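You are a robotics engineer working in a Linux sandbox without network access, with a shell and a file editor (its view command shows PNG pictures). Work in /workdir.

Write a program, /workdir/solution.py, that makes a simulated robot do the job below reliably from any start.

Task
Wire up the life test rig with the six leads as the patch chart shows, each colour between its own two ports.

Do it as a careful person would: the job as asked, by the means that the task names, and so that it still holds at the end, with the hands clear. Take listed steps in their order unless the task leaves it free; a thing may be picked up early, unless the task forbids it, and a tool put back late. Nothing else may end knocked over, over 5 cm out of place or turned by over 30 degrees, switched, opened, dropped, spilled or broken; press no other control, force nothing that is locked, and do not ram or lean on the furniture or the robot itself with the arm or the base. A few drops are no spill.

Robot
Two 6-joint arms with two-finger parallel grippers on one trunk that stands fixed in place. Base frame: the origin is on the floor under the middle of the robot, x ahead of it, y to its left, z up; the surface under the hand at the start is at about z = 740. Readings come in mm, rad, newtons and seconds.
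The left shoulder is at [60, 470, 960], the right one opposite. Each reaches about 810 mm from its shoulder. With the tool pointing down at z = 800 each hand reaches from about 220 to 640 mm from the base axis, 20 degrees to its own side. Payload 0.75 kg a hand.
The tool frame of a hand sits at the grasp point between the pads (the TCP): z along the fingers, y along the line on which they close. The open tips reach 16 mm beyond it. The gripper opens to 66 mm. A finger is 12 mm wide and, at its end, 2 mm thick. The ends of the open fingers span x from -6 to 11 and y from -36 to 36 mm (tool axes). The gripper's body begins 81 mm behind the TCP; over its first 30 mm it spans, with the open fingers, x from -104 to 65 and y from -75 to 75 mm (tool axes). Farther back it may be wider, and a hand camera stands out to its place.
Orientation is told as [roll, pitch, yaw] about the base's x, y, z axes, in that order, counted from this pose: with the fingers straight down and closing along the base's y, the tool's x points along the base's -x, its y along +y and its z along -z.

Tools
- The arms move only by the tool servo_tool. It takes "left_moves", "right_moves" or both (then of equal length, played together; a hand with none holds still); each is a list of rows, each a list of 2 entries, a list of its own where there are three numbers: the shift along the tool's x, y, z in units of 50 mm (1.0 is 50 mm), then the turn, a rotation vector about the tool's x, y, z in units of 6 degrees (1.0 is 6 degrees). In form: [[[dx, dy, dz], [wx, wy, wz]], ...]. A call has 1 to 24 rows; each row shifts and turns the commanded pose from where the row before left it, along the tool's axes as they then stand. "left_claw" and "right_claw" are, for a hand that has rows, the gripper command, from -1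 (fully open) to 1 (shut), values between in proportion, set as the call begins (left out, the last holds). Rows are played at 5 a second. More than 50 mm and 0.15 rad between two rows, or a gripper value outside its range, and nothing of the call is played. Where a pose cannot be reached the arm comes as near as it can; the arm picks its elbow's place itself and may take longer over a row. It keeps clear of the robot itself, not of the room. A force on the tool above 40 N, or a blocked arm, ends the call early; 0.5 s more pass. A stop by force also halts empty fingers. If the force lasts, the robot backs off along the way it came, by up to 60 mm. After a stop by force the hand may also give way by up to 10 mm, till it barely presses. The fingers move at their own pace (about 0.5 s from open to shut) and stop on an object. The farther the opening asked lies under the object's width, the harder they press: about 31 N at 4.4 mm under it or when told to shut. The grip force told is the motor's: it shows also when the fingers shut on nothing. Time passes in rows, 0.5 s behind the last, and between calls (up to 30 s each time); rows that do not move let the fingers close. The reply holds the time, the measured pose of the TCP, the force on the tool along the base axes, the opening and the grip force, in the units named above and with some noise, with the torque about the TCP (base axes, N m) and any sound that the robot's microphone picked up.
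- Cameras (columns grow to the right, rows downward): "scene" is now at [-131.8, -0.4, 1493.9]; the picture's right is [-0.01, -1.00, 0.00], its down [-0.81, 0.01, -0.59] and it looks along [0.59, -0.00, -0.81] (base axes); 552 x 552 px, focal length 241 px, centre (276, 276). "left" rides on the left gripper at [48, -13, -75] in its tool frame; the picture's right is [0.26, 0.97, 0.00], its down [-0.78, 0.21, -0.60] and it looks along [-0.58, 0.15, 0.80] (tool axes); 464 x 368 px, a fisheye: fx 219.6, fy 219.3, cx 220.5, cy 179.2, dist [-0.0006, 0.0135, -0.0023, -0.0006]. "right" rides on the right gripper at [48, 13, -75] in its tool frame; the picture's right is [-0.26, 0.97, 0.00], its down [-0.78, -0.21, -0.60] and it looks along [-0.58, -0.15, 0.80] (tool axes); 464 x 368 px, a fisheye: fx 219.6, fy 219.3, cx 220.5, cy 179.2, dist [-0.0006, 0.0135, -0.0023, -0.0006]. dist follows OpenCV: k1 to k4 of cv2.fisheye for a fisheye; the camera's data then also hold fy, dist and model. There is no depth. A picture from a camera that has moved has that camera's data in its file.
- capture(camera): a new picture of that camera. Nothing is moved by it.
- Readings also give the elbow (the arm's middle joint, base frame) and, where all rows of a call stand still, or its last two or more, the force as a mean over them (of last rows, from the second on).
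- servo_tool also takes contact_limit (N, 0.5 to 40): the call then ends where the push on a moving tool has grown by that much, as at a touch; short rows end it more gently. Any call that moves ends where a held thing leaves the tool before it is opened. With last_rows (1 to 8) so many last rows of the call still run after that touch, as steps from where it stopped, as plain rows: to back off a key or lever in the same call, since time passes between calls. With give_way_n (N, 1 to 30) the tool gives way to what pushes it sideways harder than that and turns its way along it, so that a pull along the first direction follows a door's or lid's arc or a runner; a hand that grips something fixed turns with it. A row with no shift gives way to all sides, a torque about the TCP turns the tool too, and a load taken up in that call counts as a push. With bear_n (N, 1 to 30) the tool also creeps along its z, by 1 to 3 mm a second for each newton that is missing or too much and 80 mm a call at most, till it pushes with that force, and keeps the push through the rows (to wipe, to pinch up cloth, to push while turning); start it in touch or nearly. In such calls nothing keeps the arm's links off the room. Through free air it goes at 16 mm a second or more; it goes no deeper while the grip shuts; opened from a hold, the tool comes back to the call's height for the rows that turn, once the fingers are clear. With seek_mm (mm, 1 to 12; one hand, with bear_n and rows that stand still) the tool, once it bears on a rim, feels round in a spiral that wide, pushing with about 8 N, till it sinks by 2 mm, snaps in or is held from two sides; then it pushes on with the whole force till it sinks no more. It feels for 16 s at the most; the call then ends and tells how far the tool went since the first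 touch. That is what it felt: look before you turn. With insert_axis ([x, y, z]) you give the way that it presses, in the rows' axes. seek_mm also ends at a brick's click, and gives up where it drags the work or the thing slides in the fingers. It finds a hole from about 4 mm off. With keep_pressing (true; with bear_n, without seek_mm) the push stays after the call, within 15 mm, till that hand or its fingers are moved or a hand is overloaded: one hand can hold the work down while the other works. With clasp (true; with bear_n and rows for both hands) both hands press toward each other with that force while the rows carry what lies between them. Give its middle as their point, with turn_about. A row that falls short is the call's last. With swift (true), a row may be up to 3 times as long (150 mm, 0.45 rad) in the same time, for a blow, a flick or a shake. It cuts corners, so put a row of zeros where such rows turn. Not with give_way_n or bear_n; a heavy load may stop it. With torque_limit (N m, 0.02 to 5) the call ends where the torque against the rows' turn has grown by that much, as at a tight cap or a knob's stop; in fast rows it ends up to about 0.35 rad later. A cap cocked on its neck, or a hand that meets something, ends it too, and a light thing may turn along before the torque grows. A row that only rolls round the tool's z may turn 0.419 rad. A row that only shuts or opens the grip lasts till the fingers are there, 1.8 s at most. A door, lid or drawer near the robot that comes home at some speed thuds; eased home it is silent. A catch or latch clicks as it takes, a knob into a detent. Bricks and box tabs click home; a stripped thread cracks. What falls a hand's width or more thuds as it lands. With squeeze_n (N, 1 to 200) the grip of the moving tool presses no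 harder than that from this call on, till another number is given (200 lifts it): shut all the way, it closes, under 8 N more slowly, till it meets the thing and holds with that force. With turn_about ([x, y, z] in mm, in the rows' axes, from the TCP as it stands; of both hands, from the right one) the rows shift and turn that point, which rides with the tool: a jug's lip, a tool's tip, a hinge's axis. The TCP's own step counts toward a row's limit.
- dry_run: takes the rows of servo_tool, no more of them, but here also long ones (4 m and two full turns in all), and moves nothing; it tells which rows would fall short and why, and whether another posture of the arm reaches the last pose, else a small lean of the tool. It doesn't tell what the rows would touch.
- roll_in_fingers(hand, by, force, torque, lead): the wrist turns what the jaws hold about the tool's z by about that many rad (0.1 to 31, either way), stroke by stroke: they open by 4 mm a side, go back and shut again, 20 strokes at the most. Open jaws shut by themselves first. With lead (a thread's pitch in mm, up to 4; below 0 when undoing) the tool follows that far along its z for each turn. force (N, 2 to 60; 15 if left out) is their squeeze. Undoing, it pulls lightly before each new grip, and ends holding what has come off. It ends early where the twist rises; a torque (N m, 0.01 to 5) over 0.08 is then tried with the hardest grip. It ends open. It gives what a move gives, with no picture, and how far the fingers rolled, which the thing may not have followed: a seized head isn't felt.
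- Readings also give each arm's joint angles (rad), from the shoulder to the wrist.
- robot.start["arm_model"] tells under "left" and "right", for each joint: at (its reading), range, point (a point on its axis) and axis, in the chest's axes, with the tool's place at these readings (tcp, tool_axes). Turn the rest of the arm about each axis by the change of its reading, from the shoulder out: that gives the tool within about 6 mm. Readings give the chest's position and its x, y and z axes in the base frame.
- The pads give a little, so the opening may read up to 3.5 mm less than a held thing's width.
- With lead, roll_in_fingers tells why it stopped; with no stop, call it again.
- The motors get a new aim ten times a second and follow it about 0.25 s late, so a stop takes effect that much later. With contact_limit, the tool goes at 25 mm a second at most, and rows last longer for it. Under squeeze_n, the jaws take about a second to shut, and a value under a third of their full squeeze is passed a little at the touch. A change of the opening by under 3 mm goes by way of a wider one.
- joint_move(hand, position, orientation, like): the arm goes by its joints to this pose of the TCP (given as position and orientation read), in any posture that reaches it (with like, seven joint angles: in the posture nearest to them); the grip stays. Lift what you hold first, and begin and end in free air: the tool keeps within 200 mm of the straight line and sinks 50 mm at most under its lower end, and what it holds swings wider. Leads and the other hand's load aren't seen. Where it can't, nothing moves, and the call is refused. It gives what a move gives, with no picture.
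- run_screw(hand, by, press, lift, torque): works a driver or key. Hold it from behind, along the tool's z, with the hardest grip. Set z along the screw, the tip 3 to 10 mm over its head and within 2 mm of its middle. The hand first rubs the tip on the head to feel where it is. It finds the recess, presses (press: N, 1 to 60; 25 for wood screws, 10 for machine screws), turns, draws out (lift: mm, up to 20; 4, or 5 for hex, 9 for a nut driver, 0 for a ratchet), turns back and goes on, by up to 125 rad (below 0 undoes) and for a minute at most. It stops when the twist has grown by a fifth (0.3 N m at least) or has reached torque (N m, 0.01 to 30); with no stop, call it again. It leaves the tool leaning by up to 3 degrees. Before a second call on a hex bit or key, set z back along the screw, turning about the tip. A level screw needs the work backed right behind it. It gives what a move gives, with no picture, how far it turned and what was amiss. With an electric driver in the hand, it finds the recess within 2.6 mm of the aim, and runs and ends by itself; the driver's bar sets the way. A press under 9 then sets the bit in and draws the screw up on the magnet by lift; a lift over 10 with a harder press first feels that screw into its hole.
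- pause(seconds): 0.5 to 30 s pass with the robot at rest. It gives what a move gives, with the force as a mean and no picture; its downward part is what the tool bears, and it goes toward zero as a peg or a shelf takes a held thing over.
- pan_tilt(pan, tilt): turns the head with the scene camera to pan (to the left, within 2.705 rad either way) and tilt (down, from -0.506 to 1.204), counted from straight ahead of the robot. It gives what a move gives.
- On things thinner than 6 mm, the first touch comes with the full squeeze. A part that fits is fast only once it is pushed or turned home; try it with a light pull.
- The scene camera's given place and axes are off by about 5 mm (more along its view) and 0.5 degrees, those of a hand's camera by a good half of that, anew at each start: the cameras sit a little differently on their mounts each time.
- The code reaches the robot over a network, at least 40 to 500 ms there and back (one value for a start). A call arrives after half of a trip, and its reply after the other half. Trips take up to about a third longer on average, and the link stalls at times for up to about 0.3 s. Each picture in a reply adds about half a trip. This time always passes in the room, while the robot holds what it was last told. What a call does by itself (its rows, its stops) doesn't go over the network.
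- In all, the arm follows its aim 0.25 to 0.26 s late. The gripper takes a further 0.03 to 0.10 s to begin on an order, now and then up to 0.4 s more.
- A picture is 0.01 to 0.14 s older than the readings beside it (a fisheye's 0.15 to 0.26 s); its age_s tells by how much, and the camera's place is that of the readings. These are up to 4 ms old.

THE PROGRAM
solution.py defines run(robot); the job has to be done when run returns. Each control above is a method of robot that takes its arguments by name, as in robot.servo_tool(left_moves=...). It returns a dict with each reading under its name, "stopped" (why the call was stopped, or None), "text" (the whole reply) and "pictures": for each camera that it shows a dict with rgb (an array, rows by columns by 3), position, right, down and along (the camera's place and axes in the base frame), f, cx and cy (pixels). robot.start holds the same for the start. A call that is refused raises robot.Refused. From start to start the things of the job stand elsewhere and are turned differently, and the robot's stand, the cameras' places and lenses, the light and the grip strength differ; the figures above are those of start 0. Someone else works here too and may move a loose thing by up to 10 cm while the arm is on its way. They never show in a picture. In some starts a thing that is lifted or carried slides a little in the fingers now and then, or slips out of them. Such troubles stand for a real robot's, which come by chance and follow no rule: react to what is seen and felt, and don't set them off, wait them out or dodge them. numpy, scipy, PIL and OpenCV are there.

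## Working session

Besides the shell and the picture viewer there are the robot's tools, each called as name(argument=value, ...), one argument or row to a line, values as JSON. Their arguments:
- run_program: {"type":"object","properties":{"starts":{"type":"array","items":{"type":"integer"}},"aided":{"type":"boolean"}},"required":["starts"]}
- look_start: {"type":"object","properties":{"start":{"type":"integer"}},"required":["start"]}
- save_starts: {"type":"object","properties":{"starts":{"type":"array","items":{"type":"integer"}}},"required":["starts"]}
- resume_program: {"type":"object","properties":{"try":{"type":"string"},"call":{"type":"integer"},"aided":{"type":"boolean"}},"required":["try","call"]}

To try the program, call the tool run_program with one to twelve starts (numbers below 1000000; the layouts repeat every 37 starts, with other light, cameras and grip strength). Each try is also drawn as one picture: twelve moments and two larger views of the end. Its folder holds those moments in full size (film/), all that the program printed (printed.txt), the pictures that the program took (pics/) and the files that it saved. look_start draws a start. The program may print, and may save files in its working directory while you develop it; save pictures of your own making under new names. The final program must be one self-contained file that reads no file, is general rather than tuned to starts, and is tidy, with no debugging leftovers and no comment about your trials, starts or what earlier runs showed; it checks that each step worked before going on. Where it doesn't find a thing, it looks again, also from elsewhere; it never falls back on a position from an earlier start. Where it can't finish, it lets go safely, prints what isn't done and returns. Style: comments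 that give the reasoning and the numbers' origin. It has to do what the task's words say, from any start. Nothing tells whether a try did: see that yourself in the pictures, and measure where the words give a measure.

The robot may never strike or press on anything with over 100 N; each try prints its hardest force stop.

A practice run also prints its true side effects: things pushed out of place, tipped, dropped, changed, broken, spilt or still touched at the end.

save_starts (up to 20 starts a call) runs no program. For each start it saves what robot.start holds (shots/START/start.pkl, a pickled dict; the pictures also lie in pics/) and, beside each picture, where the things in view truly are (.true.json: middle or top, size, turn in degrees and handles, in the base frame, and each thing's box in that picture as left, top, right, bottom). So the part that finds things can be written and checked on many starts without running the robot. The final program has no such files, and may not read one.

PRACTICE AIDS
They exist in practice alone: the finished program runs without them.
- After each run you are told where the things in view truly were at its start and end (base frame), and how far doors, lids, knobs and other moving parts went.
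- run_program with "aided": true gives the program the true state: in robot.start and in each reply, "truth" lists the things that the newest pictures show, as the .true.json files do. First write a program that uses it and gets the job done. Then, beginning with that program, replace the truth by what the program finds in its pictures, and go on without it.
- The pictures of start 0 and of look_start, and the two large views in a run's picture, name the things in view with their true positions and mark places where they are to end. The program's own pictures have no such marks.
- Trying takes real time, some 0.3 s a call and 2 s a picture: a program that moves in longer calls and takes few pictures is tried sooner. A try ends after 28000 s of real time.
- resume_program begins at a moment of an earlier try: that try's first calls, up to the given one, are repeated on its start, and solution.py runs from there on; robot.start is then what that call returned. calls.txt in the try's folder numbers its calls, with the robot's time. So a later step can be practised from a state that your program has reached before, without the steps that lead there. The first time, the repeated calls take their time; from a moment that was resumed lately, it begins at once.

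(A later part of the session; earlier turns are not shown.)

```bash
cd /workdir; cat src/j_insert.py
```

```text
# ---------------------------------------------------------------------------
# Plugging in. A port takes the pin from about 1.5 mm off, and a joint that is
# asked for a small step sticks and then slips by more than that. So turn and
# elbow are set above the panel, and the shoulder alone brings the pin down.
# ---------------------------------------------------------------------------
SHOULDER = np.eye(6)[1]
ABOVE = 12.0  # height of the pin for looking and lining up; the arm's height scatters by 3 mm
BESIDE = 11.0  # from a port's middle to the plain panel: its ring has a radius of 7 mm
STANDING = 0.018  # how far the shoulder's aim lies above that of a descent, for it to stand


class PinGuess:
    """How far the pin may truly be from where it seems, ahead of the camera and to its left. The camera sees
    the panel at 23 degrees, so that a pixel is 1.3 mm ahead and 0.5 mm across. Each miss narrows that down."""

    def __init__(self, ray):
        self.axes, self.offsets = rot_z(bearing(ray)), level_grid((0, 0), (6, 4), 0, 0.25)
        self.odds = (1 + np.sum((self.offsets[..., :2] / [2.4, 1.6]) ** 2, -1)) ** -3

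    def best(self):
        # The port's mouth and the scatter of a descent together spread a try over about 1 mm.
        return self.axes @ self.offsets.reshape(-1, 3)[ndimage.gaussian_filter(self.odds, 4, mode="constant").argmax()]

    def missed(self, seeming):
        """Take in that the pin stood on the panel when it seemed to be this far from the port."""
        apart = norm((seeming @ self.axes + self.offsets)[..., :2], axis=-1)
        self.odds *= 1 - 0.85 * np.exp(-(apart / 1.4) ** 4)


class Insertion:
    """The way of a held plug into a socket. `goal` is the socket's place as this arm's readings count."""

    def __init__(self, cell, arm, socket, grip):
        self.cell, self.arm, self.socket, self.grip, self.goal = cell, arm, socket, grip, socket.place
        self.posture = self.choose_posture()
        self.lead = LEAD[1].copy()  # aim less reading: after a stroke, and for the shoulder after a descent
        # While the shoulder goes down, the elbow slips inward and the turn follows the roll of the forearm.
        self.drift = rot_z(bearing(self.goal - arm.shoulder)) @ [-0.9, 0.6 + 0.5 * np.sign(self.posture[3]), 0]
        self.view = None  # the latest picture
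        self.fouled = False  # whether a cable was seen at the port when the pin last stood beside it
        self.idle = LEAD[1].copy()  # aim less reading at which the lowered pin would just not press
        self.seated = cell.link.seated
        self.leeway = 3.0  # by how much the pin's distance from the camera may be misjudged

    def choose_posture(self):
        posture = upright_posture(self.cell.bench, self.arm, self.socket, self.grip)
        if posture is None or not LEAN - 0.4 < self.grip.lean < LEAN + 0.14:
            raise Trouble("the plug sits askew in the fingers")
        return posture

    def tip(self, q=None):
        return self.arm.point(self.grip.tip, q)

    def ray(self):
        return self.tip() - self.view.position

    def depth(self):
        return (self.goal - self.tip())[2]

    def snapped(self):
        return self.cell.link.seated > self.seated

    def swung(self, q, height):
        """These joint angles with the shoulder turned so that the pin is this high above the panel."""
        tip = self.tip(q)
        return q + SHOULDER * (tip[2] - self.goal[2] - height) / norm((tip - self.arm.shoulder)[:2])

    def over(self, place, height):
        """Joint angles with the plug upright over a place on the panel."""
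        return self.swung(self.arm.bring(self.posture, self.grip.tip, place, self.grip.upright, -UP, (1, 1, 1, 0.3, 1, 1)), height)

    def beside(self):
        """The places on the panel to either side of the port, as far as the hand has room there."""
        across = BESIDE * self.arm.pose(self.posture)[1][:, 1]
        places = [self.goal + across * self.arm.sign, self.goal - across * self.arm.sign]
        rooms = [min(self.cell.bench.clearance(self.arm, *self.arm.pose(self.over(place, 0)), 14), 6) for place in places]
        return [place for room, place in sorted(zip(rooms, places), key=lambda pair: -pair[0]) if room > 0 or room == max(rooms)]

    def play(self, way, **options):
        stopped = self.arm.play(way, **options)
        if self.arm.reading("opening") < 8:
            raise Trouble("the plug slipped out of the fingers")
        return stopped

    def approach(self, via=()):
        self.cell.travel(self.arm, self.over(self.beside()[0], ABOVE + 3), via=via)
        self.lead[1] = self.idle[1] = np.clip(self.arm.lead[1, 1], -0.016, 0.0)
        self.seated = self.cell.link.seated
        self.sight()
        self.measure((5, 1.5), 0.3, 20)
        self.straighten()

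    def sight(self):
        """Take a picture and place the port by the print round it. The plug is in the same picture, so that the
        arm's own errors drop out."""
        tag(self.socket.colour, self.grip)
        view, box = self.arm.look(), self.socket.box
        for boxes, shift, turn in ((self.cell.bench.boxes, 2, 0.015), ([box], 3, 0.03), (self.cell.bench.boxes, 4, 0.04)):
            true, found = locate(view, boxes, shift, turn, box) or (None, [])
            if sum(match[0] is box for match in found) >= 2:
                break
        else:
            # With most of the print hidden, a few clear marks near the port will do.
            found = [match for match in match_marks(view, [box], 14) if match[3] > 0.75]
            true = found and view.moved(view_change(view, found, 2, 0.012))
            note("  few marks", len(found))
        goal = view.position + view.axes @ true.axes.T @ (self.socket.place - true.position) if true else None
        if goal is None or norm(goal - self.socket.place) > 9:
            note("  unseen", goal)
            self.cell.jolted = True
            raise Trouble("the panel is not where it was")
        self.goal, self.view = goal, view
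        self.grip.take(view, *self.arm.pose())

    def measure(self, *freedom):  # DEV
        contrast = self.grip.measure(*freedom)  # DEV
        note("sight goal", self.goal - self.socket.place, "tip", self.grip.tip, self.grip.lean - LEAN, contrast, "off", self.off(self.tip()))  # DEV

    def off(self, p):  # DEV
        return (p - self.goal) @ rot_z(bearing(self.arm.pose()[1][:, 2]))  # DEV

    def straighten(self):
        """Set the plug upright if it has turned out to lean by more than the port forgives."""
        if norm(self.arm.pose()[1] @ self.grip.upright + UP) > 0.09:
            note("  straighten")
            self.posture = self.choose_posture()
            self.arm.move(self.swung(self.arm.q, ABOVE + 3), self.over(self.tip() * [1, 1, 0] + self.goal[2] * UP, ABOVE + 3), step=10)
            self.sight()

    def sees_cable(self):
        """Whether the latest picture shows a cable where the plug's body is to come down. Away from
        print and pin, a bare panel departs from even shading by a tenth at the most."""
        view, box, spots = self.view, self.socket.box, level_grid((0, 0), (11, 11), 2, 0.5)
        pixels, pin = view.pixels(self.goal + spots), view.pixels(self.tip() + np.outer(np.arange(PIN), UP))
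        plain = (norm(spots[..., :2], axis=-1) < 11) & (norm(pixels[:, :, None] - pin, axis=-1).min(-1) > 9)
        for behind in (view.on_level(pixels + 3 * step[:2], self.goal[2]) - self.goal for step in RING):
            plain &= (box.ink_at(box.to_own(self.socket.place + behind)) < 0.2) & (norm(behind, axis=-1) > 5)
        light = np.log(view.sample(cv2.GaussianBlur(view.rgb, (0, 0), 0.8), self.goal + spots) + 10.0)[plain]
        uneven = np.abs(light - spots[plain] @ np.linalg.lstsq(spots[plain], light, rcond=None)[0]).max(1)
        note("CABLE" if np.sum(uneven > 0.12) > plain.sum() / 20 else "cable", np.percentile(uneven, 95))
        return np.sum(uneven > 0.12) > plain.sum() / 20

    def lap(self):
        """Lead the pin round the port, lightly on the panel. This pushes aside any cable that the plug's body,
        whose corners reach 9 mm out, would come down on. The lap grows each time that a cable was in the way."""
        arm, radius = self.arm, min(16 + 3 * self.socket.snags, 22)
        self.socket.snags += 1
        self.line_up(self.beside()[0], 2.5)
        self.lower(1)
        start, centre = self.tip() - self.goal, np.r_[self.goal[:2], min(self.tip()[2] - 0.5, self.goal[2])]
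        # Outward first: the shoulder then goes on descending, as it did.
        sense, way = np.sign(np.cross(start, self.goal - arm.shoulder)[2]), [arm.q]
        for turn in bearing(start) + sense * np.linspace(0.25, 2 * np.pi + 0.1, 20):
            for place in centre + np.outer(np.linspace(radius, 9, 4), heading(turn)):
                q = arm.bring(way[-1], self.grip.tip, place)
                if (q[2] > LOWEST[2] - 0.05 and self.socket.box.distance(place) < -7
                        and self.cell.bench.clearance(arm, *arm.pose(q + SHOULDER * -0.005), 12) > 0):
                    break
            way.append(q)
        # Friction is made up for joint by joint; left to the shoulder, it would press with 12 N and pivot the plug.
        backlash = np.array([0.006, 0.8 * arm.rising, 0.012, 0, 0, 0])
        self.play([q + self.idle - backlash * (q < before) for before, q in zip(way, way[1:])])
        note("  lap", radius, self.off(self.tip()))

    def feel(self):
        """Set the pin on the panel beside the port. A picture tells the direction to its tip but hardly the
        distance; now the tip is where that line meets the panel. Gives False if it stands on something else."""
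        grip = self.grip
        for place in self.beside():
            self.line_up(place, 2.5)
            self.lower(5)
            if self.depth() > 2.5:
                self.lower(4)
            self.sight()
            self.measure((3, 1), 0.15, 20)
            farther = norm(self.ray()) * self.depth() / self.ray()[2]
            note("FEEL", farther)
            # A cable under the pin makes it seem 10 mm farther.
            if farther < 6:
                # If it is nearer than a misjudgement explains, the plug has pivoted in the pads, 29 mm behind its tip.
                grip.lean -= min(farther + self.leeway, 0) / 29
                if grip.lean > LEAN + 0.25:
                    raise Trouble("the plug has pivoted in the fingers")
                grip.tip += farther * unit(grip.tip - grip.view.position)
                self.measure((1, 0.6), 0.12, 0)
                grip.tip += (grip.tip - grip.view.position) * self.depth() / self.ray()[2]
                self.leeway, self.fouled = 1.0, self.sees_cable()
                self.straighten()
                return True
        return False

    def line_up(self, target, tolerance=0.7):
        """Set turn and elbow so that the shoulder will swing the pin on to a place on the panel.

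        A stroke that is run again ends within about 0.7 mm of the same place, so it is repeated
        with its end corrected by a part of what it missed.
        """
        arm, back, target = self.arm, np.array([-0.014, 0, -0.026, 0, 0, 0]), target - self.drift
        for k in range(7):
            miss = self.tip(self.swung(arm.q, 0)) - target
            note("  miss", self.off(miss + self.goal)[:2], -self.depth())
            if norm(miss[:2]) < tolerance + 0.15 * k and self.depth() < -3:
                return
            want = self.swung(arm.bring(arm.q, self.grip.tip, target), ABOVE - 2)
            if k:
                self.lead[[0, 2]] = np.clip(self.lead + 0.65 * (want - arm.q), LEAD[1] - 0.02, LEAD[1] + 0.02)[[0, 2]]
            aim = np.r_[(want + self.lead)[:3] - STANDING * SHOULDER[:3], arm.aim[3:]]
            first = aim + SHOULDER * np.interp(want[1] - arm.q[1], (-0.006, -0.003, 0.008, 0.012), (STANDING - arm.rising, 0, 0, STANDING))
            # The pin leaves the panel before it moves along it.
            lift = [arm.aim + SHOULDER * (first - arm.aim)] if self.depth() > -3 else []
            if self.play(lift + [first + back] * 2 + [aim + back * t for t in (0.55, 0.3, 0.1, 0)]):
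                self.cell.jolted = True
                raise Trouble("the hand met something")
            if lift:
                arm.rising = np.clip(arm.rising + 0.5 * (arm.q - want)[1], 0.035, 0.058)
        if norm((self.tip(self.swung(arm.q, 0)) - target)[:2]) > 4:
            raise Trouble("something holds the hand off the port")

    def lower(self, force):
        """Bring the pin down by the shoulder alone, till it presses with about this force. If it comes to rest
        above the panel, friction may hold back more than was thought; that is borne out if it then goes on."""
        arm, lead, steps = self.arm, self.idle[1], (0.45, 0.65, 0.8, 0.9, 1)
        self.idle = np.where(SHOULDER, lead, arm.aim - arm.q)
        for _ in range(3):
            before = self.depth()
            goal = arm.pushing(self.swung(arm.q, min(-before, 0)), self.grip.tip, -force * UP)[1] + lead
            self.play([arm.aim + SHOULDER * (goal - arm.aim[1]) * t for t in steps])
            note("  entry", self.off(self.tip()), lead * 1000)
            if self.depth() < before + 0.7:
                break
            self.idle[1] = lead
            if self.depth() > -0.8:
                break
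            lead, steps = min((arm.aim - arm.q)[1], lead + 0.012, 0.02), (0.7, 1)

    def push(self, drift, force=6.0):
        """Push, harder step by step, till the plug snaps in (at about 9 N) or sinks no more.

        A plug pivots in the fingers, and jams in the port once it leans. So the hand is held over the port:
        where it entered, but for the share `drift` of its offset, which is put down to the plug's lean.
        """
        arm, trim = self.arm, 0.0
        forward = unit(arm.pose()[1][:, 2] * [1, 1, 0])
        entry = (self.tip() - self.goal) @ forward
        for _ in range(8):
            before, q, snapped = self.depth(), arm.q, self.snapped()
            # Till the port has caught the pin, steering would only slide it over the panel.
            if before > 1.5:
                miss = entry * np.interp(before, (3, 7), (1, 1 - drift)) - (self.tip() - self.goal) @ forward
                trim = np.clip(trim + 0.6 * miss, -2.5, 2.5)
                q = arm.bring(q, self.grip.tip, self.tip() - 3 * UP + (miss + trim) * forward, self.grip.upright, -UP, np.ones(6))
            aim = arm.pushing(q, self.grip.tip, -force * UP) + self.idle - [0, 0, 0.004, 0, 0, 0]
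            stopped = self.play(list(np.linspace(arm.aim, aim, 3)[1:]))
            note("  push", force, self.off(self.tip()), stopped or "")
            if snapped or stopped or not -2 < self.depth() < PIN + 4:
                return
            if self.snapped():
                force = max(force + 2, 11)
            # The rim's funnel may still guide a pin that has sunk into it; the plain panel does not.
            elif self.depth() < before + 0.8 and force >= (6 if self.depth() < 0.4 else 12 if self.depth() < 3 else 15):
                return
            else:
                force = min(force + 3, 15)

    def ease(self):
        """Stop pressing, and hold the plug so lightly for a moment that the port sets it straight."""
        self.play([self.arm.rest()] * 2)
        try:
            self.play([self.arm.aim] * 4, opening=0, squeeze_n=1.5)
        finally:
            self.arm.play([self.arm.aim] * 2, opening=0, squeeze_n=200)
        note("  eased", self.off(self.tip()))

    def pull(self):
        """Draw the pin straight out. Gives False if the plug holds against a light pull."""
        arm = self.arm
        self.play([arm.rest()] * 2)
        # An aim 26 mm above the soft arm pulls with 10 to 15 N.
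        for _ in range(3):
            if self.depth() > -4:
                above = np.r_[self.tip()[:2], self.goal[2] + ABOVE]
                arm.move(arm.bring(arm.q, self.grip.tip, above, self.grip.upright, -UP, np.ones(6)), step=6)
                note("  pull", self.off(self.tip()))
        return self.depth() < 8

    def standing(self):
        """How high the plug's body stands above the panel, to 0.5 mm. Pushing slides it in the pads by 1 mm at most."""
        self.play([self.arm.rest()] * 2)
        with contextlib.suppress(Trouble):
            self.sight()
            self.measure((1, 1), 0.09, 29)
        note("standing", PIN - self.depth())
        return PIN - self.depth()

    def home(self):
        """Whether the plug's body sits on the panel, if need be after one more push. The snap comes
        2 mm short of that, so it is heard with a cable under the body, too."""
        doubt = 0.6 if self.fouled else 1.1
        if self.standing() < doubt:
            return True
        self.ease()
        self.push(0.0, 14)
        return self.standing() < doubt

    def draw(self):
        """Work the plug out with a circling hand; pulled straight, it would wedge and lift its box. Gives False if it holds."""
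        arm, upright, share = self.arm, self.grip.upright, 1.0
        for force, sway in ((9, 5), (12, 5), (15, 7), (18, 7), (18, 7)):
            way = [arm.bring(arm.q, self.grip.tip, self.tip() + share * sway * heading(turn), upright, arm.pose()[1] @ upright, np.ones(6))
                   for turn in np.arange(1, 16) * np.pi / 4]
            lead = arm.rest() - arm.q - STANDING * SHOULDER
            # A stretched arm is so stiff that the circling can end in a stop by force.
            if self.play([arm.pushing(q, self.grip.tip, force * UP) + lead for q in way + [arm.q] * 2]):
                share *= 0.4
            note("  draw", force, self.off(self.tip()))
            if self.depth() < 3:
                arm.move(self.swung(arm.q, ABOVE))
                return True
        return False

    def loosen(self):
        """Draw out a plug that is not home. If it holds, or has come to sit on a cable four times
        over, push it in as far as it goes and give False."""
        if self.socket.snags < 4 and self.draw():
            return True
        self.ease()
        self.push(0.0, 14)
        print(f"the {self.socket} does not go quite home")
        return False

    def peck(self, guess):
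        """Try the likeliest place for the port, and ease the plug on if it jams. Gives how deep the pin went at first."""
        self.line_up(self.goal - guess.best())
        self.lower(3)
        entry = self.tip() - self.goal
        self.push(0.4)
        depth = self.depth()
        for _ in range(2):
            if not self.snapped() and 5 < self.depth() < PIN + 4:
                self.ease()
                self.push(0.0)
        note("PECK", depth, self.snapped(), self.depth(), "seen", entry @ guess.axes, guess.best() @ guess.axes, 0)
        if -2 < depth < 3:
            guess.missed(entry)
        return depth

    def run(self):
        """Plug in and let go. What a touch on the panel has told of the pin is trusted for three tries."""
        guess, trust = PinGuess(self.ray()), 0
        for _ in range(10):
            depth = -np.inf
            # A cable that is still seen at the port after a lap most likely hangs in the air.
            if trust or self.feel() and (self.socket.snags or not self.fouled):
                depth, trust = self.peck(guess), (trust or 3) - 1
            # A plug that leans jams within 8.5 mm; a cable stops it above the panel or deeper.
            snagged = self.snapped() or not -2 < depth < 8.5
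            if not snagged and depth < 3:
                continue
            if (self.snapped() or not self.pull()) and (self.home() or not self.loosen()):
                return self.release()
            if depth > PIN + 4:
                break
            if self.arm.adrift:
                self.approach()
            trust, self.seated = 0, self.cell.link.seated
            self.sight()
            self.measure((5, 1), 0.3, 29)
            if snagged:
                self.lap()
            self.straighten()
        self.arm.move(self.swung(self.arm.q, ABOVE))
        raise Trouble("the plug does not go in")

    def backed_off(self, q):
        """Joint angles with the fingers drawn back along themselves, out from under the cable of a seated plug."""
        tcp, axes = self.arm.pose(q)
        return self.arm.bring(q, np.zeros(3), tcp - 40 * axes[:, 2] + 15 * UP)

    def release(self):
        """Let go of the seated plug."""
        arm = self.arm
        self.socket.filled, self.socket.bare, self.cell.held = True, 0.0, None
        arm.play([arm.rest()] * 2)
        arm.play([arm.aim], opening=22)
        arm.move(self.backed_off(arm.q), step=15)
        # A cable may have come to lie over the camera, and would drag a box along if the hand left sideways.
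        # Pulled straight up, beyond its reach, it slips off or comes unplugged, which is heard.
        if arm.move(self.swung(arm.q, 200)):
            note("HOOKED")
            self.cell.jolted = True

    def regrip(self, depth):
        """Close the fingers on the plug that stands in the socket, and take its pin to be in this deep. Gives False if there is none."""
        arm = self.arm
        self.cell.travel(arm, self.backed_off(self.over(self.goal - PIN * UP, -PIN)), opening=JAWS)
        self.sight()
        arm.move(self.over(self.goal - PIN * UP, -PIN), step=10)
        note("regrip", self.off(self.tip()))
        arm.play([arm.aim], opening=0)
        tcp, axes = arm.pose()
        self.grip = Grip((self.goal - depth * UP - tcp) @ axes * [1, 0, 1], np.arctan2(-axes[2, 0], -axes[2, 2]))
        tag("regrip", self.grip)  # DEV
        arm.look()  # DEV
        self.seated = self.cell.link.seated
        return arm.reading("opening") > 10

    def reseat(self):
        """Push home a plug that may stand half out of the socket."""
        there = self.regrip(PIN / 2)
        with contextlib.suppress(Trouble):
            for _ in range(2):
                if there and not self.snapped():
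                    self.ease()
                    self.push(0.0, 9)
        self.release()
        self.socket.filled = there

    def unplug(self):
        there = self.regrip(PIN)
        with contextlib.suppress(Trouble):
            if there and self.draw():
                self.cell.held = Grasp(self.arm)
                return
        self.release()
        raise Trouble("the plug does not come out")
```

```bash
cd /workdir; cat src/k_job.py
```

```text
# ---------------------------------------------------------------------------
# The job. A lead is lifted whole by one plug, so that it comes free of the
# others, and let down where its second plug will be easy to take. Its rear
# port is served first and each box by the arm on its side: then no hand has to
# reach under or over a cable that is already in.
# ---------------------------------------------------------------------------
CABLE = 400.0
LEAD_LENGTH = 480.0  # from the middle of one plug to the tip of the other
STRAIGHT = 150.0  # so much cable is laid straight behind a plug, which it would turn otherwise
TETHER = 270.0  # how far from a seated plug its twin is carried or laid, so that the cable stays slack
WIDTH = 490.0  # so far to either side of the rig's middle the leads lie; other people's things lie beyond
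# Heights of a shaking hand, row by row: down, a rest, and up as fast as swift rows go (150 mm each).
JERK = (40, -80, -190, -300, -300, -300, -160, -20, 120, 170)
TILTS = np.radians([10, -10, 25, -25, 37, -37])  # for grasps that only carry a plug


class Job:
    def __init__(self, cell):
        self.cell, self.bench, self.arms = cell, cell.bench, cell.arms
        self.ground = None  # the bench as the head camera last saw it
        self.shunned = []  # places at which a plug could not be taken, each with the grasp that failed
        self.tried = []  # places at which the present lead has been laid
        self.ends = []  # where the ends of the present lead came to lie when it was last laid out
        self.vain = []  # places at which a hand has looked and found nothing
        self.unexplained = 0  # pops for which no loose plug was found
        self.middle = np.mean([box.pose[1] for box in self.bench.boxes])

    def sockets(self, colour, filled):
        return [s for s in self.bench.sockets if s.colour == colour and s.filled == filled]

    def room(self, places):
        return np.min([box.distance(places) for box in self.bench.boxes], axis=0)

    def shunning(self, places, more=()):
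        return sum(norm(places - place, axis=-1) < 25 for place in [*(place for place, _ in self.shunned), *more])

    def failures(self, plug, grasp):
        return sum(norm(place - plug.place) < 25 and failed.way == grasp.way for place, failed in self.shunned)

    def whole(self, view):
        """All of the bench that the arms reach, in a picture of the head camera."""
        return Ground(view, (450, 30), (260, 600), self.bench.solids)

    def floor(self):
        """A grid of the places on the bench where leads may be put."""
        near, far = self.cell.front + 40, self.bench.chart[0] - 40
        return level_grid(((near + far) / 2, self.middle), ((far - near) / 2, WIDTH - 70), TABLE + THICK / 2, 20.0)

    def on_floor(self, values, places):
        """Values given on that grid, at any places; beyond it they rise by 10 for each mm."""
        cells = (self.floor()[0, 0, :2] - places[..., :2]) / 20
        within = np.clip(cells, 0, np.subtract(values.shape, 1))
        return ndimage.map_coordinates(values, np.moveaxis(within, -1, 0), order=1) + 200 * norm(cells - within, axis=-1)

    # ---- which port, by which arm ----

    def course(self, colour):
        """The lead's empty sockets in the order in which they are served, each with its arm: the one on
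        the side of the lead's rear box (of the narrower, if it has two), wherever that reaches."""
        front, *rear = sorted(self.bench.boxes, key=lambda box: box.pose[0])
        home = min((s.box for s in self.bench.sockets if s.colour == colour), key=lambda box: (box is front, box.size[1]))
        arms = self.arms if home.pose[1] == max(box.pose[1] for box in rear) else self.arms[::-1]
        course = []
        for socket in sorted(self.sockets(colour, False), key=lambda s: (s.box is front, norm(s.place - arms[0].shoulder))):
            able = [arm for arm in arms if upright_posture(self.bench, arm, socket) is not None]
            if not able:
                raise Trouble("no arm reaches the port")
            course.append((socket, able[0]))
        return course

    def order(self):
        """The leads from the middle of the rear row outward, so that each hand works away from its finished cables."""
        rear = sorted(self.bench.boxes, key=lambda box: box.pose[0])[1:]
        middle = np.mean([box.pose[1] for box in rear])
        ends = {}
        for socket in self.bench.sockets:
            ends.setdefault(socket.colour, []).extend([socket.place[1] - middle] * (socket.box in rear))
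        return sorted(ends, key=lambda colour: (len(ends[colour]) < 2, sum(ends[colour]) > 0, abs(sum(ends[colour]))))

    # ---- finding a plug ----

    def credit(self, plug):
        """How surely a match is a plug. A lone plug scores over 0.8 from close by and one in a heap over 0.6,
        but other people's parts score up to 0.7."""
        return plug.score - 0.2 * (abs(plug.place[1] - self.middle) > WIDTH) - (self.room(plug.place) < 0 or plug.place[0] < self.cell.front - 5)

    def in_vain(self, place):
        return sum(norm(place - other) < 40 for other in self.vain)

    def inspect(self, colour, place, arms):
        """The plugs of a colour round a place, as a hand sees them from close by, and that ground.
        After a look in vain the next is from another side, since glare or a cable may have hidden the plug."""
        count = self.in_vain(place)
        for pitch, arm in itertools.product((*np.roll((10, -5, -20), count // 2), -35), arms):
            q = self.cell.vantage(arm, place, 215, (pitch,), np.roll((0, 40, -40), count))
            if q is not None:
                self.cell.travel(arm, q, opening=66)
                tag("inspect")
                ground = Ground(arm.look(), place, (85, 85), self.bench.solids + [Fingers(arm)])
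                plugs = ground.plugs(colour)
                note("inspect", arm.side, place, [(p.place[:2], p.angle, p.score) for p in plugs])
                plugs = [plug for plug in plugs if self.credit(plug) > 0.6]
                self.vain += [place] * (not plugs)
                return plugs, ground
        return [], None

    def search(self, colour, hint):
        """Give the plugs of a colour, one close look after another."""
        if hint and not self.cell.jolted:
            yield self.inspect(colour, *hint)
        self.ground = self.whole(self.cell.overview())
        plugs = sorted(self.ground.plugs(colour), key=lambda plug: 0.05 * self.shunning(plug.place) - self.credit(plug))
        note("scene", colour, [(p.place[:2], p.angle, p.score) for p in plugs[:5]])
        # The stand, a box or another lead may hide both plugs from the head; then the hand follows the cable.
        traces = sorted((place for place in self.ground.traces(colour) if abs(place[1] - self.middle) < WIDTH), key=self.in_vain)
        tried = []
        for most, places in ((4, [plug.place for plug in plugs if self.credit(plug) > 0]), (6, traces)):
            for place in places:
                near = all(norm(place - s.place) < CABLE for s in self.sockets(colour, True))
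                if near and len(tried) < most and all(norm(place - other) > 50 for other in tried):
                    tried.append(place)
                    yield self.inspect(colour, place, sorted(self.arms, key=lambda arm: norm(arm.shoulder - place)))

    # ---- planning ----

    def givers(self, plug):
        """The grasps in which a plug can be lifted at all, with a cost for leaning and for having little to spare."""
        pose = [plug.place], [plug.angle]
        for skews in ((0,), (0.35, -0.35), (0.7, -0.7)):
            grasps = [Grasp(*way) for way in itertools.product(self.arms, (0, np.pi), TILTS, skews)]
            grasps = [grasp for grasp in grasps if grasp.possible(self.bench, *pose, SPARE / 3, 0)[0]]
            if grasps:
                break
        return {grasp: 40 * abs(grasp.tilt) + 250 * (not grasp.possible(self.bench, *pose)[0]) + 400 * self.failures(plug, grasp)
                for grasp in grasps}

    def poses(self):
        """All ways for a plug to lie on the bench: a grid of places and angles."""
        grid, angles = self.floor(), np.arange(-np.pi, np.pi, np.pi / 12)
        return np.repeat(grid[:, :, None], len(angles), 2), np.broadcast_to(angles, (*grid.shape[:2], len(angles)))

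    def chances(self, grasps, places, turns, wanted, caution=1.5):
        """How likely one of these grasps will take a plug that is meant to lie so, for the `wanted` ones. When
        a plug is let go, the cable shifts it by some 6 mm and turns it by a third of a radian."""
        fits, wanted = np.zeros(turns.shape, bool), ndimage.maximum_filter(wanted, (3, 3, 7), mode=("nearest", "nearest", "wrap"))
        for grasp in grasps:
            untried = wanted & ~fits
            fits[untried] = grasp.possible(self.bench, places[untried], turns[untried], SPARE / 2, 4)
        return ndimage.gaussian_filter(fits * 1.0, np.multiply((0.45, 0.45, 1.2), caution), mode=("nearest", "nearest", "wrap"))

    def staging(self, plug, givers, taker, heir=None):
        """Where to lay a plug so that the taker can bring it to a port, or at least can lift it if it could not
        so far; with an `heir`, so that this arm can lift its twin. Gives the cost, the grasp for carrying
        it there and the plug as it is to lie (infinite, None, None if there is no way)."""
        best = np.inf, None, None
        if not givers:
            return best
        places, turns = self.poses()
        tips = places + (BODY / 2 + PIN) * heading(turns)
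        room = np.minimum(self.room(places), self.room(tips))
        free = (room > 18) & (tips[..., 0] > self.cell.front + 25)
        free &= np.any([norm(places - arm.shoulder, axis=-1) < 750 for arm in {grasp.arm for grasp in givers}], axis=0)
        cost = (2 * np.maximum(55 - room, 0) + 0.1 * norm(places - plug.place, axis=-1)
                + 900 * self.ground.clutter(places, 20, plug.colour) + 300 * self.shunning(places, self.tried))
        # A cable that is plugged in turns its other plug about half way back to pointing away from the port.
        anchors, aims = self.sockets(plug.colour, True), turns
        for anchor in anchors:
            apart, astray = norm(places - anchor.place, axis=-1), wrap(turns - bearing(places - anchor.place))
            free &= apart < CABLE - 60
            cost += 400 * astray ** 2 + 4 * np.maximum(apart - TETHER - 20, 0)
            aims = turns + np.clip(astray, -0.6, 0.6)
        chances = self.chances([Grasp(taker)], places, turns, free)
        lifts = {arm: [Grasp(arm, turn, tilt) for tilt in TILTS for turn in (0, np.pi)] for arm in self.arms}
        if heir or all(grasp.arm is not taker for grasp in givers):
            chances = np.maximum(chances, 0.65 * self.chances(lifts[taker], places, turns, free, 1))
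        # The twin may come to point any way, and a cable laid past a box drags it back unless 10 cm are to spare.
        remote, spare = (1500 * (1 - self.chances(lifts[heir], places, turns, room > 10, 3).mean(-1)), 100) if heir else (0, 0)
        free &= chances > 0.05
        places, turns, cost = places[free], aims[free], (cost + 700 * (1 - chances))[free]
        trails = {arm: self.trails(plug.colour, self.landing_costs(plug.colour, arm, plug.place) + remote, places, turns, spare)
                  for arm in {grasp.arm for grasp in givers} if not anchors}
        for grasp, awkward in givers.items():
            q, reached = grasp.arm.joints_for(*grasp.closed().pose(places, turns))
            if anchors:
                # Spinning the wrist twists the cable.
                total = cost + 6 * (q[:, 5] - (grasp.arm.q if self.cell.held else grasp.joints(plug, 0))[5]) ** 2
            else:
                total = cost + trails[grasp.arm][0]
            total = np.where(reached, total + awkward, np.inf)
            worth = np.argsort(total)[:min(600, np.sum(total < best[0]))]
            fits = worth[grasp.closed().possible(self.bench, places[worth], turns[worth], room=8)]
            for k in fits[:1]:
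                best = total[k], grasp, Plug(plug.colour, places[k], turns[k], twin=None if anchors else trails[grasp.arm][1][k])
        note("staging", best[0])
        return best

    def landing_costs(self, colour, arm, start):
        """For each place of the floor, how bad it is for letting down the second plug of a lead that hangs over `start`."""
        places = self.floor()
        reach = norm((places - arm.shoulder)[..., :2], axis=-1)
        # It swings and lands up to 4 cm off, and on its way it must not catch on a box.
        passing = np.min([self.room(start + (places - start) * t) for t in np.linspace(0.2, 1, 9)], axis=0)
        return (0.15 * np.maximum(75 - self.room(places), 0) ** 2 + 4 * np.maximum(self.cell.front + 75 - places[..., 0], 0)
                + 900 * self.ground.clutter(places, 25, colour) + 2 * np.maximum(-passing, 0) + 5 * np.maximum(reach - 610, 0))

    def landing_for_port(self, colour, arm, start, socket, taker):
        """Where the second plug is best left while the first goes into a socket, for the taker to fetch it."""
        places, turns = self.poses()
        out = (places[:, :, 0] - socket.place) * [1, 1, 0]
        outward = np.abs(wrap(turns - bearing(out)[..., None])) <= np.pi / 24
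        cost = 700 * (1 - (self.chances([Grasp(taker)], places, turns, outward) * outward).max(-1))
        # From the hand over the port, the cable reaches 280 mm along the bench.
        cost += 9 * np.maximum(norm(out, axis=-1) - 280, 0) + 1.5 * np.maximum(250 - norm(out, axis=-1), 0)
        # The cable is to run neither under the hand nor over another box.
        back = bearing(-arm.pose(upright_posture(self.bench, arm, socket))[1][:, 2])
        cost += 200 * np.maximum(0.9 - np.abs(wrap(bearing(out) - back)), 0)
        for t in (0.4, 0.6, 0.8):
            cost += 25 * sum(box.distance(socket.place + t * out) < 0 for box in self.bench.boxes if box is not socket.box)
        # It touches down a little farther out, and is drawn straight from there.
        costs, touches = self.landing_costs(colour, arm, start), places[:, :, 0] + 45 * unit(out)
        best = np.unravel_index((cost + (costs + self.on_floor(costs, touches)) / 2).argmin(), cost.shape)
        return places[best][0], touches[best]

    def trails(self, colour, landing_costs, places, turns, spare):
        """For plugs that are to lie so, the cost of the best way to lay out the cable, and where the second plug
        then lands. All but `spare` mm of the cable are laid out, since slack curls into loops; it may bend once."""
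        bends, short = np.array(list(itertools.product(np.arange(-1.6, 1.61, 0.2), (0, 40, 80)))).T
        bend = (places - STRAIGHT * heading(turns))[:, None]
        ends = bend - (LEAD_LENGTH + 10 - STRAIGHT - spare - short)[:, None] * heading(turns[:, None] + bends)
        cost = self.on_floor(landing_costs, ends) + 50 * bends ** 2 + 0.03 * short ** 2
< truncated lines 231-343 >
...HOVER), step=15)
            raise Trouble(f"the fingers closed to {width} mm, not on a plug")
        if width >= 14 and crowded and self.sockets(plug.colour, True):
            # The cable beside it may be a finished lead's. Held lightly, that slips out before it drags its box.
            arm.play([arm.aim] * 4, opening=0, squeeze_n=3)
        self.shunned.pop()
        self.cell.held = grasp.closed()
        self.cell.travel(arm, grasp.joints(plug, HOVER))
        if not grasp.for_plugging or height > 5 or wide and crowded:
            return None
        tag("grip", grip)
        first = grip.tip.copy()  # DEV
        grip.take(arm.look(), *arm.pose())
        grip.on_edge = arm.reading("opening") >= 14
        grip.measure((5, 3.5), 0.45, 14)
        note("grip", first, grip.tip, grip.lean - LEAN, width)
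        return grip

    def hang(self, place, goal):
        """Hold the lead up so that its second plug hangs 6 cm over a place. The cable keeps some of every bend
        and twist, so the tail points down as far as it can without a turn on the way to the joint angles `goal`.
        Gives the bench as the head camera then sees it."""
        grasp = self.cell.held
        arm, out = grasp.arm, unit((place - grasp.arm.shoulder) * [1, 1, 0])
        *angles, astray = np.array(list(itertools.product(bearing(out) + np.arange(-1.5, 1.6, 0.3), np.pi - np.arange(0.5, 1.6, 0.2),
                                                          np.arange(-3, 3.1, 0.25), (-120, -80, -40, 0, 40, 80)))).T
        axes = Rotation.from_euler("ZYZ", np.transpose(angles)).as_matrix()
        tail = -axes @ grasp.axes[0]
        level, rise = tail * [1, 1, 0], 1 + tail[:, 2:]
        # The stiff cable bows out from the tail, the wider and the longer the more that points up.
        tcp = place * [1, 1, 0] + astray[:, None] * out - 35 * rise * unit(level) - 15 * level + (TABLE + LEAD_LENGTH + 55 - 45 * rise) * UP
        q, reached = arm.joints_for(tcp, axes, SPARE / 2)
        reached &= (norm((tcp - HAND * axes[..., 2] - arm.shoulder)[:, :2], axis=1) > 130) & (q[:, 4] > 0.5)
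        twist = np.arccos(np.clip(axes[..., 1] @ arm.pose(goal)[1][:, 1], -1, 1))
        cost = np.arccos(np.clip(-tail[:, 2], -1, 1)) ** 2 + 3 * twist ** 2 + 0.15 * np.sum((q - goal) ** 2, 1) + (astray / 25) ** 2
        if not reached.any():
            raise Trouble("the lead cannot be lifted here")
        best = np.where(reached, cost, np.inf).argmin()
        note("hang", q[best], "tail", tail[best], "twist", twist[best], astray[best])
        self.cell.travel(arm, q[best], via=self.over_arches(arm, tcp[best]))
        tag("hang")
        return self.whole(self.cell.head_picture())

    def over_arches(self, arm, end):
        """A higher way to `end`, if a hanging lead has to pass those that are in: its plug could hook in their arches, which
        stand up to 20 cm high and bulge 15 cm from their ports. With a bent elbow the hand gets 75 cm from its shoulder."""
        places = np.linspace(arm.pose()[0], end, 5)
        apart = [min([norm((place - s.place)[:2]) for s in self.bench.sockets if s.filled], default=np.inf) for place in places]
        if places[0, 2] < TABLE + CABLE or norm((end - places[0])[:2]) < 150 or min(apart) > 150:
            return []
        highest = arm.shoulder[2] + np.sqrt(np.maximum(750 ** 2 - norm((places - arm.shoulder)[:, :2], axis=1) ** 2, 0))
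        note("over arches", np.clip(highest - places[:, 2], 0, np.interp(apart, (150, 260), (150, 0))))
        return list(places + np.outer(np.clip(highest - places[:, 2], 0, np.interp(apart, (150, 260), (150, 0))), UP))

    def burdened(self, colour, before, after):
        """Whether another lead has come along with the hanging one, from one picture to the next."""
        below = np.linspace(TABLE * UP, (TABLE + 250) * UP, 8) + self.cell.held.arm.pose()[0] * [1, 1, 0]
        near = norm(after.grid[:, :, None] - after.view.on_level(after.view.pixels(below), TABLE), axis=-1).min(-1) < 130
        # The hand itself is black.
        others = {s.colour for s in self.bench.sockets if not s.filled} - {colour, "black"}
        new = [after.evidence[other] - 1.5 * cv2.dilate(before.evidence[other], np.ones((7, 7))) for other in others]
        area = max([np.sum(near & (image > 0.3)) for image in new], default=0) * after.step ** 2
        note("RIDER" if area > 400 else "rider", area)
        # A lead covers 2500 mm^2 or more of the picture; moving shadows and glints make up to 250.
        return area > 400

    def shake(self, goal):
        """Leads that lay woven wind round each other when one is lifted. Over an open place, let them sink on
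        to the bench and jerk the held one up: each jerk strips the other some way down. Gives the last picture."""
        arm, floor = self.cell.held.arm, self.floor()
        room = np.min([self.room(floor), floor[..., 0] - self.cell.front, WIDTH + 50 - np.abs(floor[..., 1] - self.middle)], axis=0)
        cost = 0.3 * np.abs(norm((floor - arm.shoulder)[..., :2], axis=-1) - 380) - np.minimum(room, 170)
        self.hang(floor.reshape(-1, 3)[cost.argmin()], goal)
        tcp = arm.pose()[0]
        way = [arm.passing(arm.q, tcp + height * UP) for height in JERK]
        way = [arm.aim + q - arm.q for q in way if q is not None]
        if way and self.cell.room(arm, way, 16) > 20:
            arm.play(way * 6 + way[-1:] * 3, swift=True)
        tag("shaken")
        return self.whole(self.cell.head_picture())

    def lifting_place(self, start):
        """Over which place to lift a lead that is held at `start`. Its second plug is dragged there and could
        hook on a box, so a lead that was laid out past one is lifted from beyond it, as far as the arm reaches."""
        trail = np.linspace(max(self.ends + [start], key=lambda end: norm(end - start)), start, 20)
        blocked, near = self.room(trail) < 25, norm((trail - self.cell.held.arm.shoulder)[:, :2], axis=1) < 580
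        return trail[max(blocked.argmax() - 1, near.argmax())] if blocked.any() and near.any() else start

    def paying_out(self, colour, start, landing, end, goal):
        """Lift the whole lead where it lies and carry it over a landing place. Gives the way on to above
        `end`, along which the second plug touches down and the cable is laid out."""
        way, last = unit((end - landing) * [1, 1, 0]), norm((end - landing)[:2])
        start, self.ends = self.lifting_place(start), []
        before = self.hang(start, goal)
        for left in reversed(range(6)):
            after = self.hang(landing - 25 * way, goal)
            if not left or not self.burdened(colour, before, after):
                break
            before = self.shake(goal)
        tcp, self.ends = self.cell.held.arm.pose()[0], [landing, end]
        bow, taut = (tcp - landing + 25 * way) * [1, 1, 0], tcp[2] - TABLE - 70
        lengths = np.linspace(25, last, 4)[:, None]
        heights = np.minimum(np.sqrt(np.maximum(taut ** 2 - lengths ** 2, 0)) - 25, LEAD_LENGTH + 80 - lengths)
        return list(landing + lengths * way + bow * (1 - lengths / last) + UP * np.maximum(heights, CRUISE - TABLE))

    @staticmethod
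    def arch(anchor, places):
        """These places, raised on to an arch over the lead's seated plug. Carried along it, the
        cable is lifted clear and cannot catch on the boxes or the other plugs."""
        heights = np.sqrt(np.maximum(TETHER ** 2 - norm((places - anchor.place)[:, :2], axis=1) ** 2, 0))
        return list(places * [1, 1, 0] + UP * np.maximum(anchor.place[2] + BODY + heights, CRUISE)[:, None])

    def overhead(self, anchor, end):
        """The way along that arch to above `end`, if a box lies between."""
        places = np.linspace(self.cell.held.arm.pose()[0], end, 6)[1:]
        return self.arch(anchor, places) if self.room(places).min() < 20 else []

    def lay(self, laid):
        grasp = self.cell.held
        arm, anchors, start = grasp.arm, self.sockets(laid.colour, True), grasp.arm.pose()[0]
        again = any(norm((place - start)[:2]) < 100 for place in self.tried)
        self.tried.append(laid.place)
        if anchors and again:
            # The plug has not stayed as it was laid; its cable may have caught round a corner.
            ends = np.array([start, laid.place, laid.place]) - anchors[0].place
            via = self.arch(anchors[0], anchors[0].place + ends * [[0.7], [0.3], [0.7]])
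        elif anchors:
            via = self.overhead(anchors[0], laid.place)[:-1]
        else:
            note("land at", laid.twin)
            via = self.paying_out(laid.colour, start, laid.twin, laid.shifted(-STRAIGHT, 0).place, grasp.joints(laid, HOVER))
        # Coming in along the pin draws the cable straight, so that it does not turn the plug afterwards.
        behind = laid.shifted(-45, 0)
        first = behind if grasp.possible(self.bench, [behind.place], [behind.angle], room=12)[0] else laid
        self.cell.travel(arm, grasp.joints(first, HOVER), via=via)
        # A bight of the cable may lie under a fingertip, and can wedge on it if that presses.
        self.touch_down(grasp, laid, -1.5)
        arm.play([arm.aim], opening=JAWS, squeeze_n=200)
        self.cell.held = None
        arm.move(grasp.joints(laid, HOVER), step=15)
        tag("laid")  # DEV
        self.cell.link.capture("scene")  # DEV

    def lay_ready(self, colour, taker, by_twin=False):
        """Lay the held plug where the taker can grip it afresh, or its twin. Gives where to look for that."""
        grasp = self.cell.held
        laid = self.staging(Plug(colour, grasp.arm.pose()[0], 0.0), {grasp: 0}, taker, by_twin and taker)[2]
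        if not laid:
            raise Trouble("no room to lay the plug")
        note("lay", laid.place[:2], laid.angle)
        self.lay(laid)
        return laid.twin if by_twin else laid.place, [taker, grasp.arm]

    def let_go(self, colour):
        """Free the hand after trouble. Gives where to look for the plug, if it was laid down in good order."""
        for _ in range(2):
            if self.cell.held and self.cell.held.arm.reading("opening") > 8:
                try:
                    return self.lay_ready(colour, self.cell.held.arm)
                except Trouble as trouble:
                    note("TROUBLE laying", trouble)
        if self.cell.held:
            arm, self.cell.held = self.cell.held.arm, None
            arm.play([arm.rest()], opening=JAWS, squeeze_n=200)
        return None

    # ---- the whole ----

    def advance(self, colour, hint):
        """Plug in one plug of a lead, or lay it ready. Gives where to look next, if that is known."""
        for plugs, ground in self.search(colour, hint):
            (socket, taker), *later = self.course(colour)
            plan = self.plan(plugs, ground, taker)
            if plan:
                break
        else:
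            raise Trouble("no plug to be had")
        plug, grasp, laid, by_twin = plan
        note("plan", str(socket), grasp.arm.side, plug.place[:2], plug.angle, grasp.tilt, grasp.skew, laid and (laid.place[:2], laid.angle, taker.side))
        grip = self.pick(grasp, plug, ground)
        if laid:
            self.lay(laid)
            return laid.twin if by_twin else laid.place, [taker, grasp.arm]
        if not grip:
            return self.lay_ready(colour, taker)
        insertion = Insertion(self.cell, taker, socket, grip)
        note("insert", insertion.posture)
        if later:
            place, landing = self.landing_for_port(colour, taker, plug.place, socket, later[0][1])
            note("land at", landing, place)
            via, hint = self.paying_out(colour, plug.place, landing, socket.place, insertion.posture), (place, [later[0][1], taker])
        else:
            via, hint = self.overhead(self.sockets(colour, True)[0], socket.place), None
        insertion.approach(via)
        insertion.run()
        return hint

    def revisit(self, socket, action):
        """Do something to the plug in a socket, which meanwhile does not count as standing in the hand's way."""
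        socket.filled = False
        try:
            arm = dict(self.course(socket.colour))[socket]
            note("REVISIT", str(socket), action.__name__, socket.bare)
            action(Insertion(self.cell, arm, socket, Grasp(arm).usual_grip()))
        except Trouble:
            socket.filled = True
            raise

    def loose(self):
        """Whether a plug was heard or seen to have come loose. Beside a seated plug a port's ring correlates by 0.9 at the most."""
        filled = [socket for socket in self.bench.sockets if socket.filled]
        return len(filled) - self.cell.link.seated > self.unexplained or any(socket.bare > 0.95 for socket in filled)

    def reseat(self):
        """Feel for the loose plug, first in the ports that look barest, and push it home if it still stands there."""
        self.cell.jolted = True
        self.cell.overview()
        for socket in sorted(self.bench.sockets, key=lambda socket: -socket.bare):
            if socket.filled and self.loose():
                with contextlib.suppress(Trouble):
                    self.revisit(socket, Insertion.reseat)
            socket.bare = 0.0
        self.unexplained = sum(socket.filled for socket in self.bench.sockets) - self.cell.link.seated

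    def start_over(self, socket):
        """Unplug a lead whose second plug is not to be had, as when it leans against a box, and lay it out
        afresh. Gives where to look for that plug, which is now to go in first."""
        self.revisit(socket, Insertion.unplug)
        return self.lay_ready(socket.colour, self.cell.held.arm, by_twin=True)

    def wire(self, colour, afresh=False):
        hint, troubles = None, 0
        self.shunned, self.tried, self.ends = [], [], []
        for step in range(12):
            try:
                if self.loose():
                    self.reseat()
                if not self.sockets(colour, False) or troubles > 4:
                    return
                note("==", colour)
                anchors = self.sockets(colour, True)
                hint = self.start_over(anchors[0]) if afresh and anchors and step < 2 else self.advance(colour, hint)
            except Trouble as trouble:
                note("TROUBLE", trouble)
                troubles += 1
                hint = self.let_go(colour)

    def work(self):
        """Wire all leads. One that goes on giving trouble waits till the others are out of its way."""
        for _ in range(3):
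            for colour in self.order():
                self.wire(colour)
                if len(self.sockets(colour, True)) == 1:
                    self.wire(colour, afresh=True)
            with contextlib.suppress(Trouble):
                self.cell.overview()
                if all(socket.filled for socket in self.bench.sockets) and not self.loose():
                    return
```

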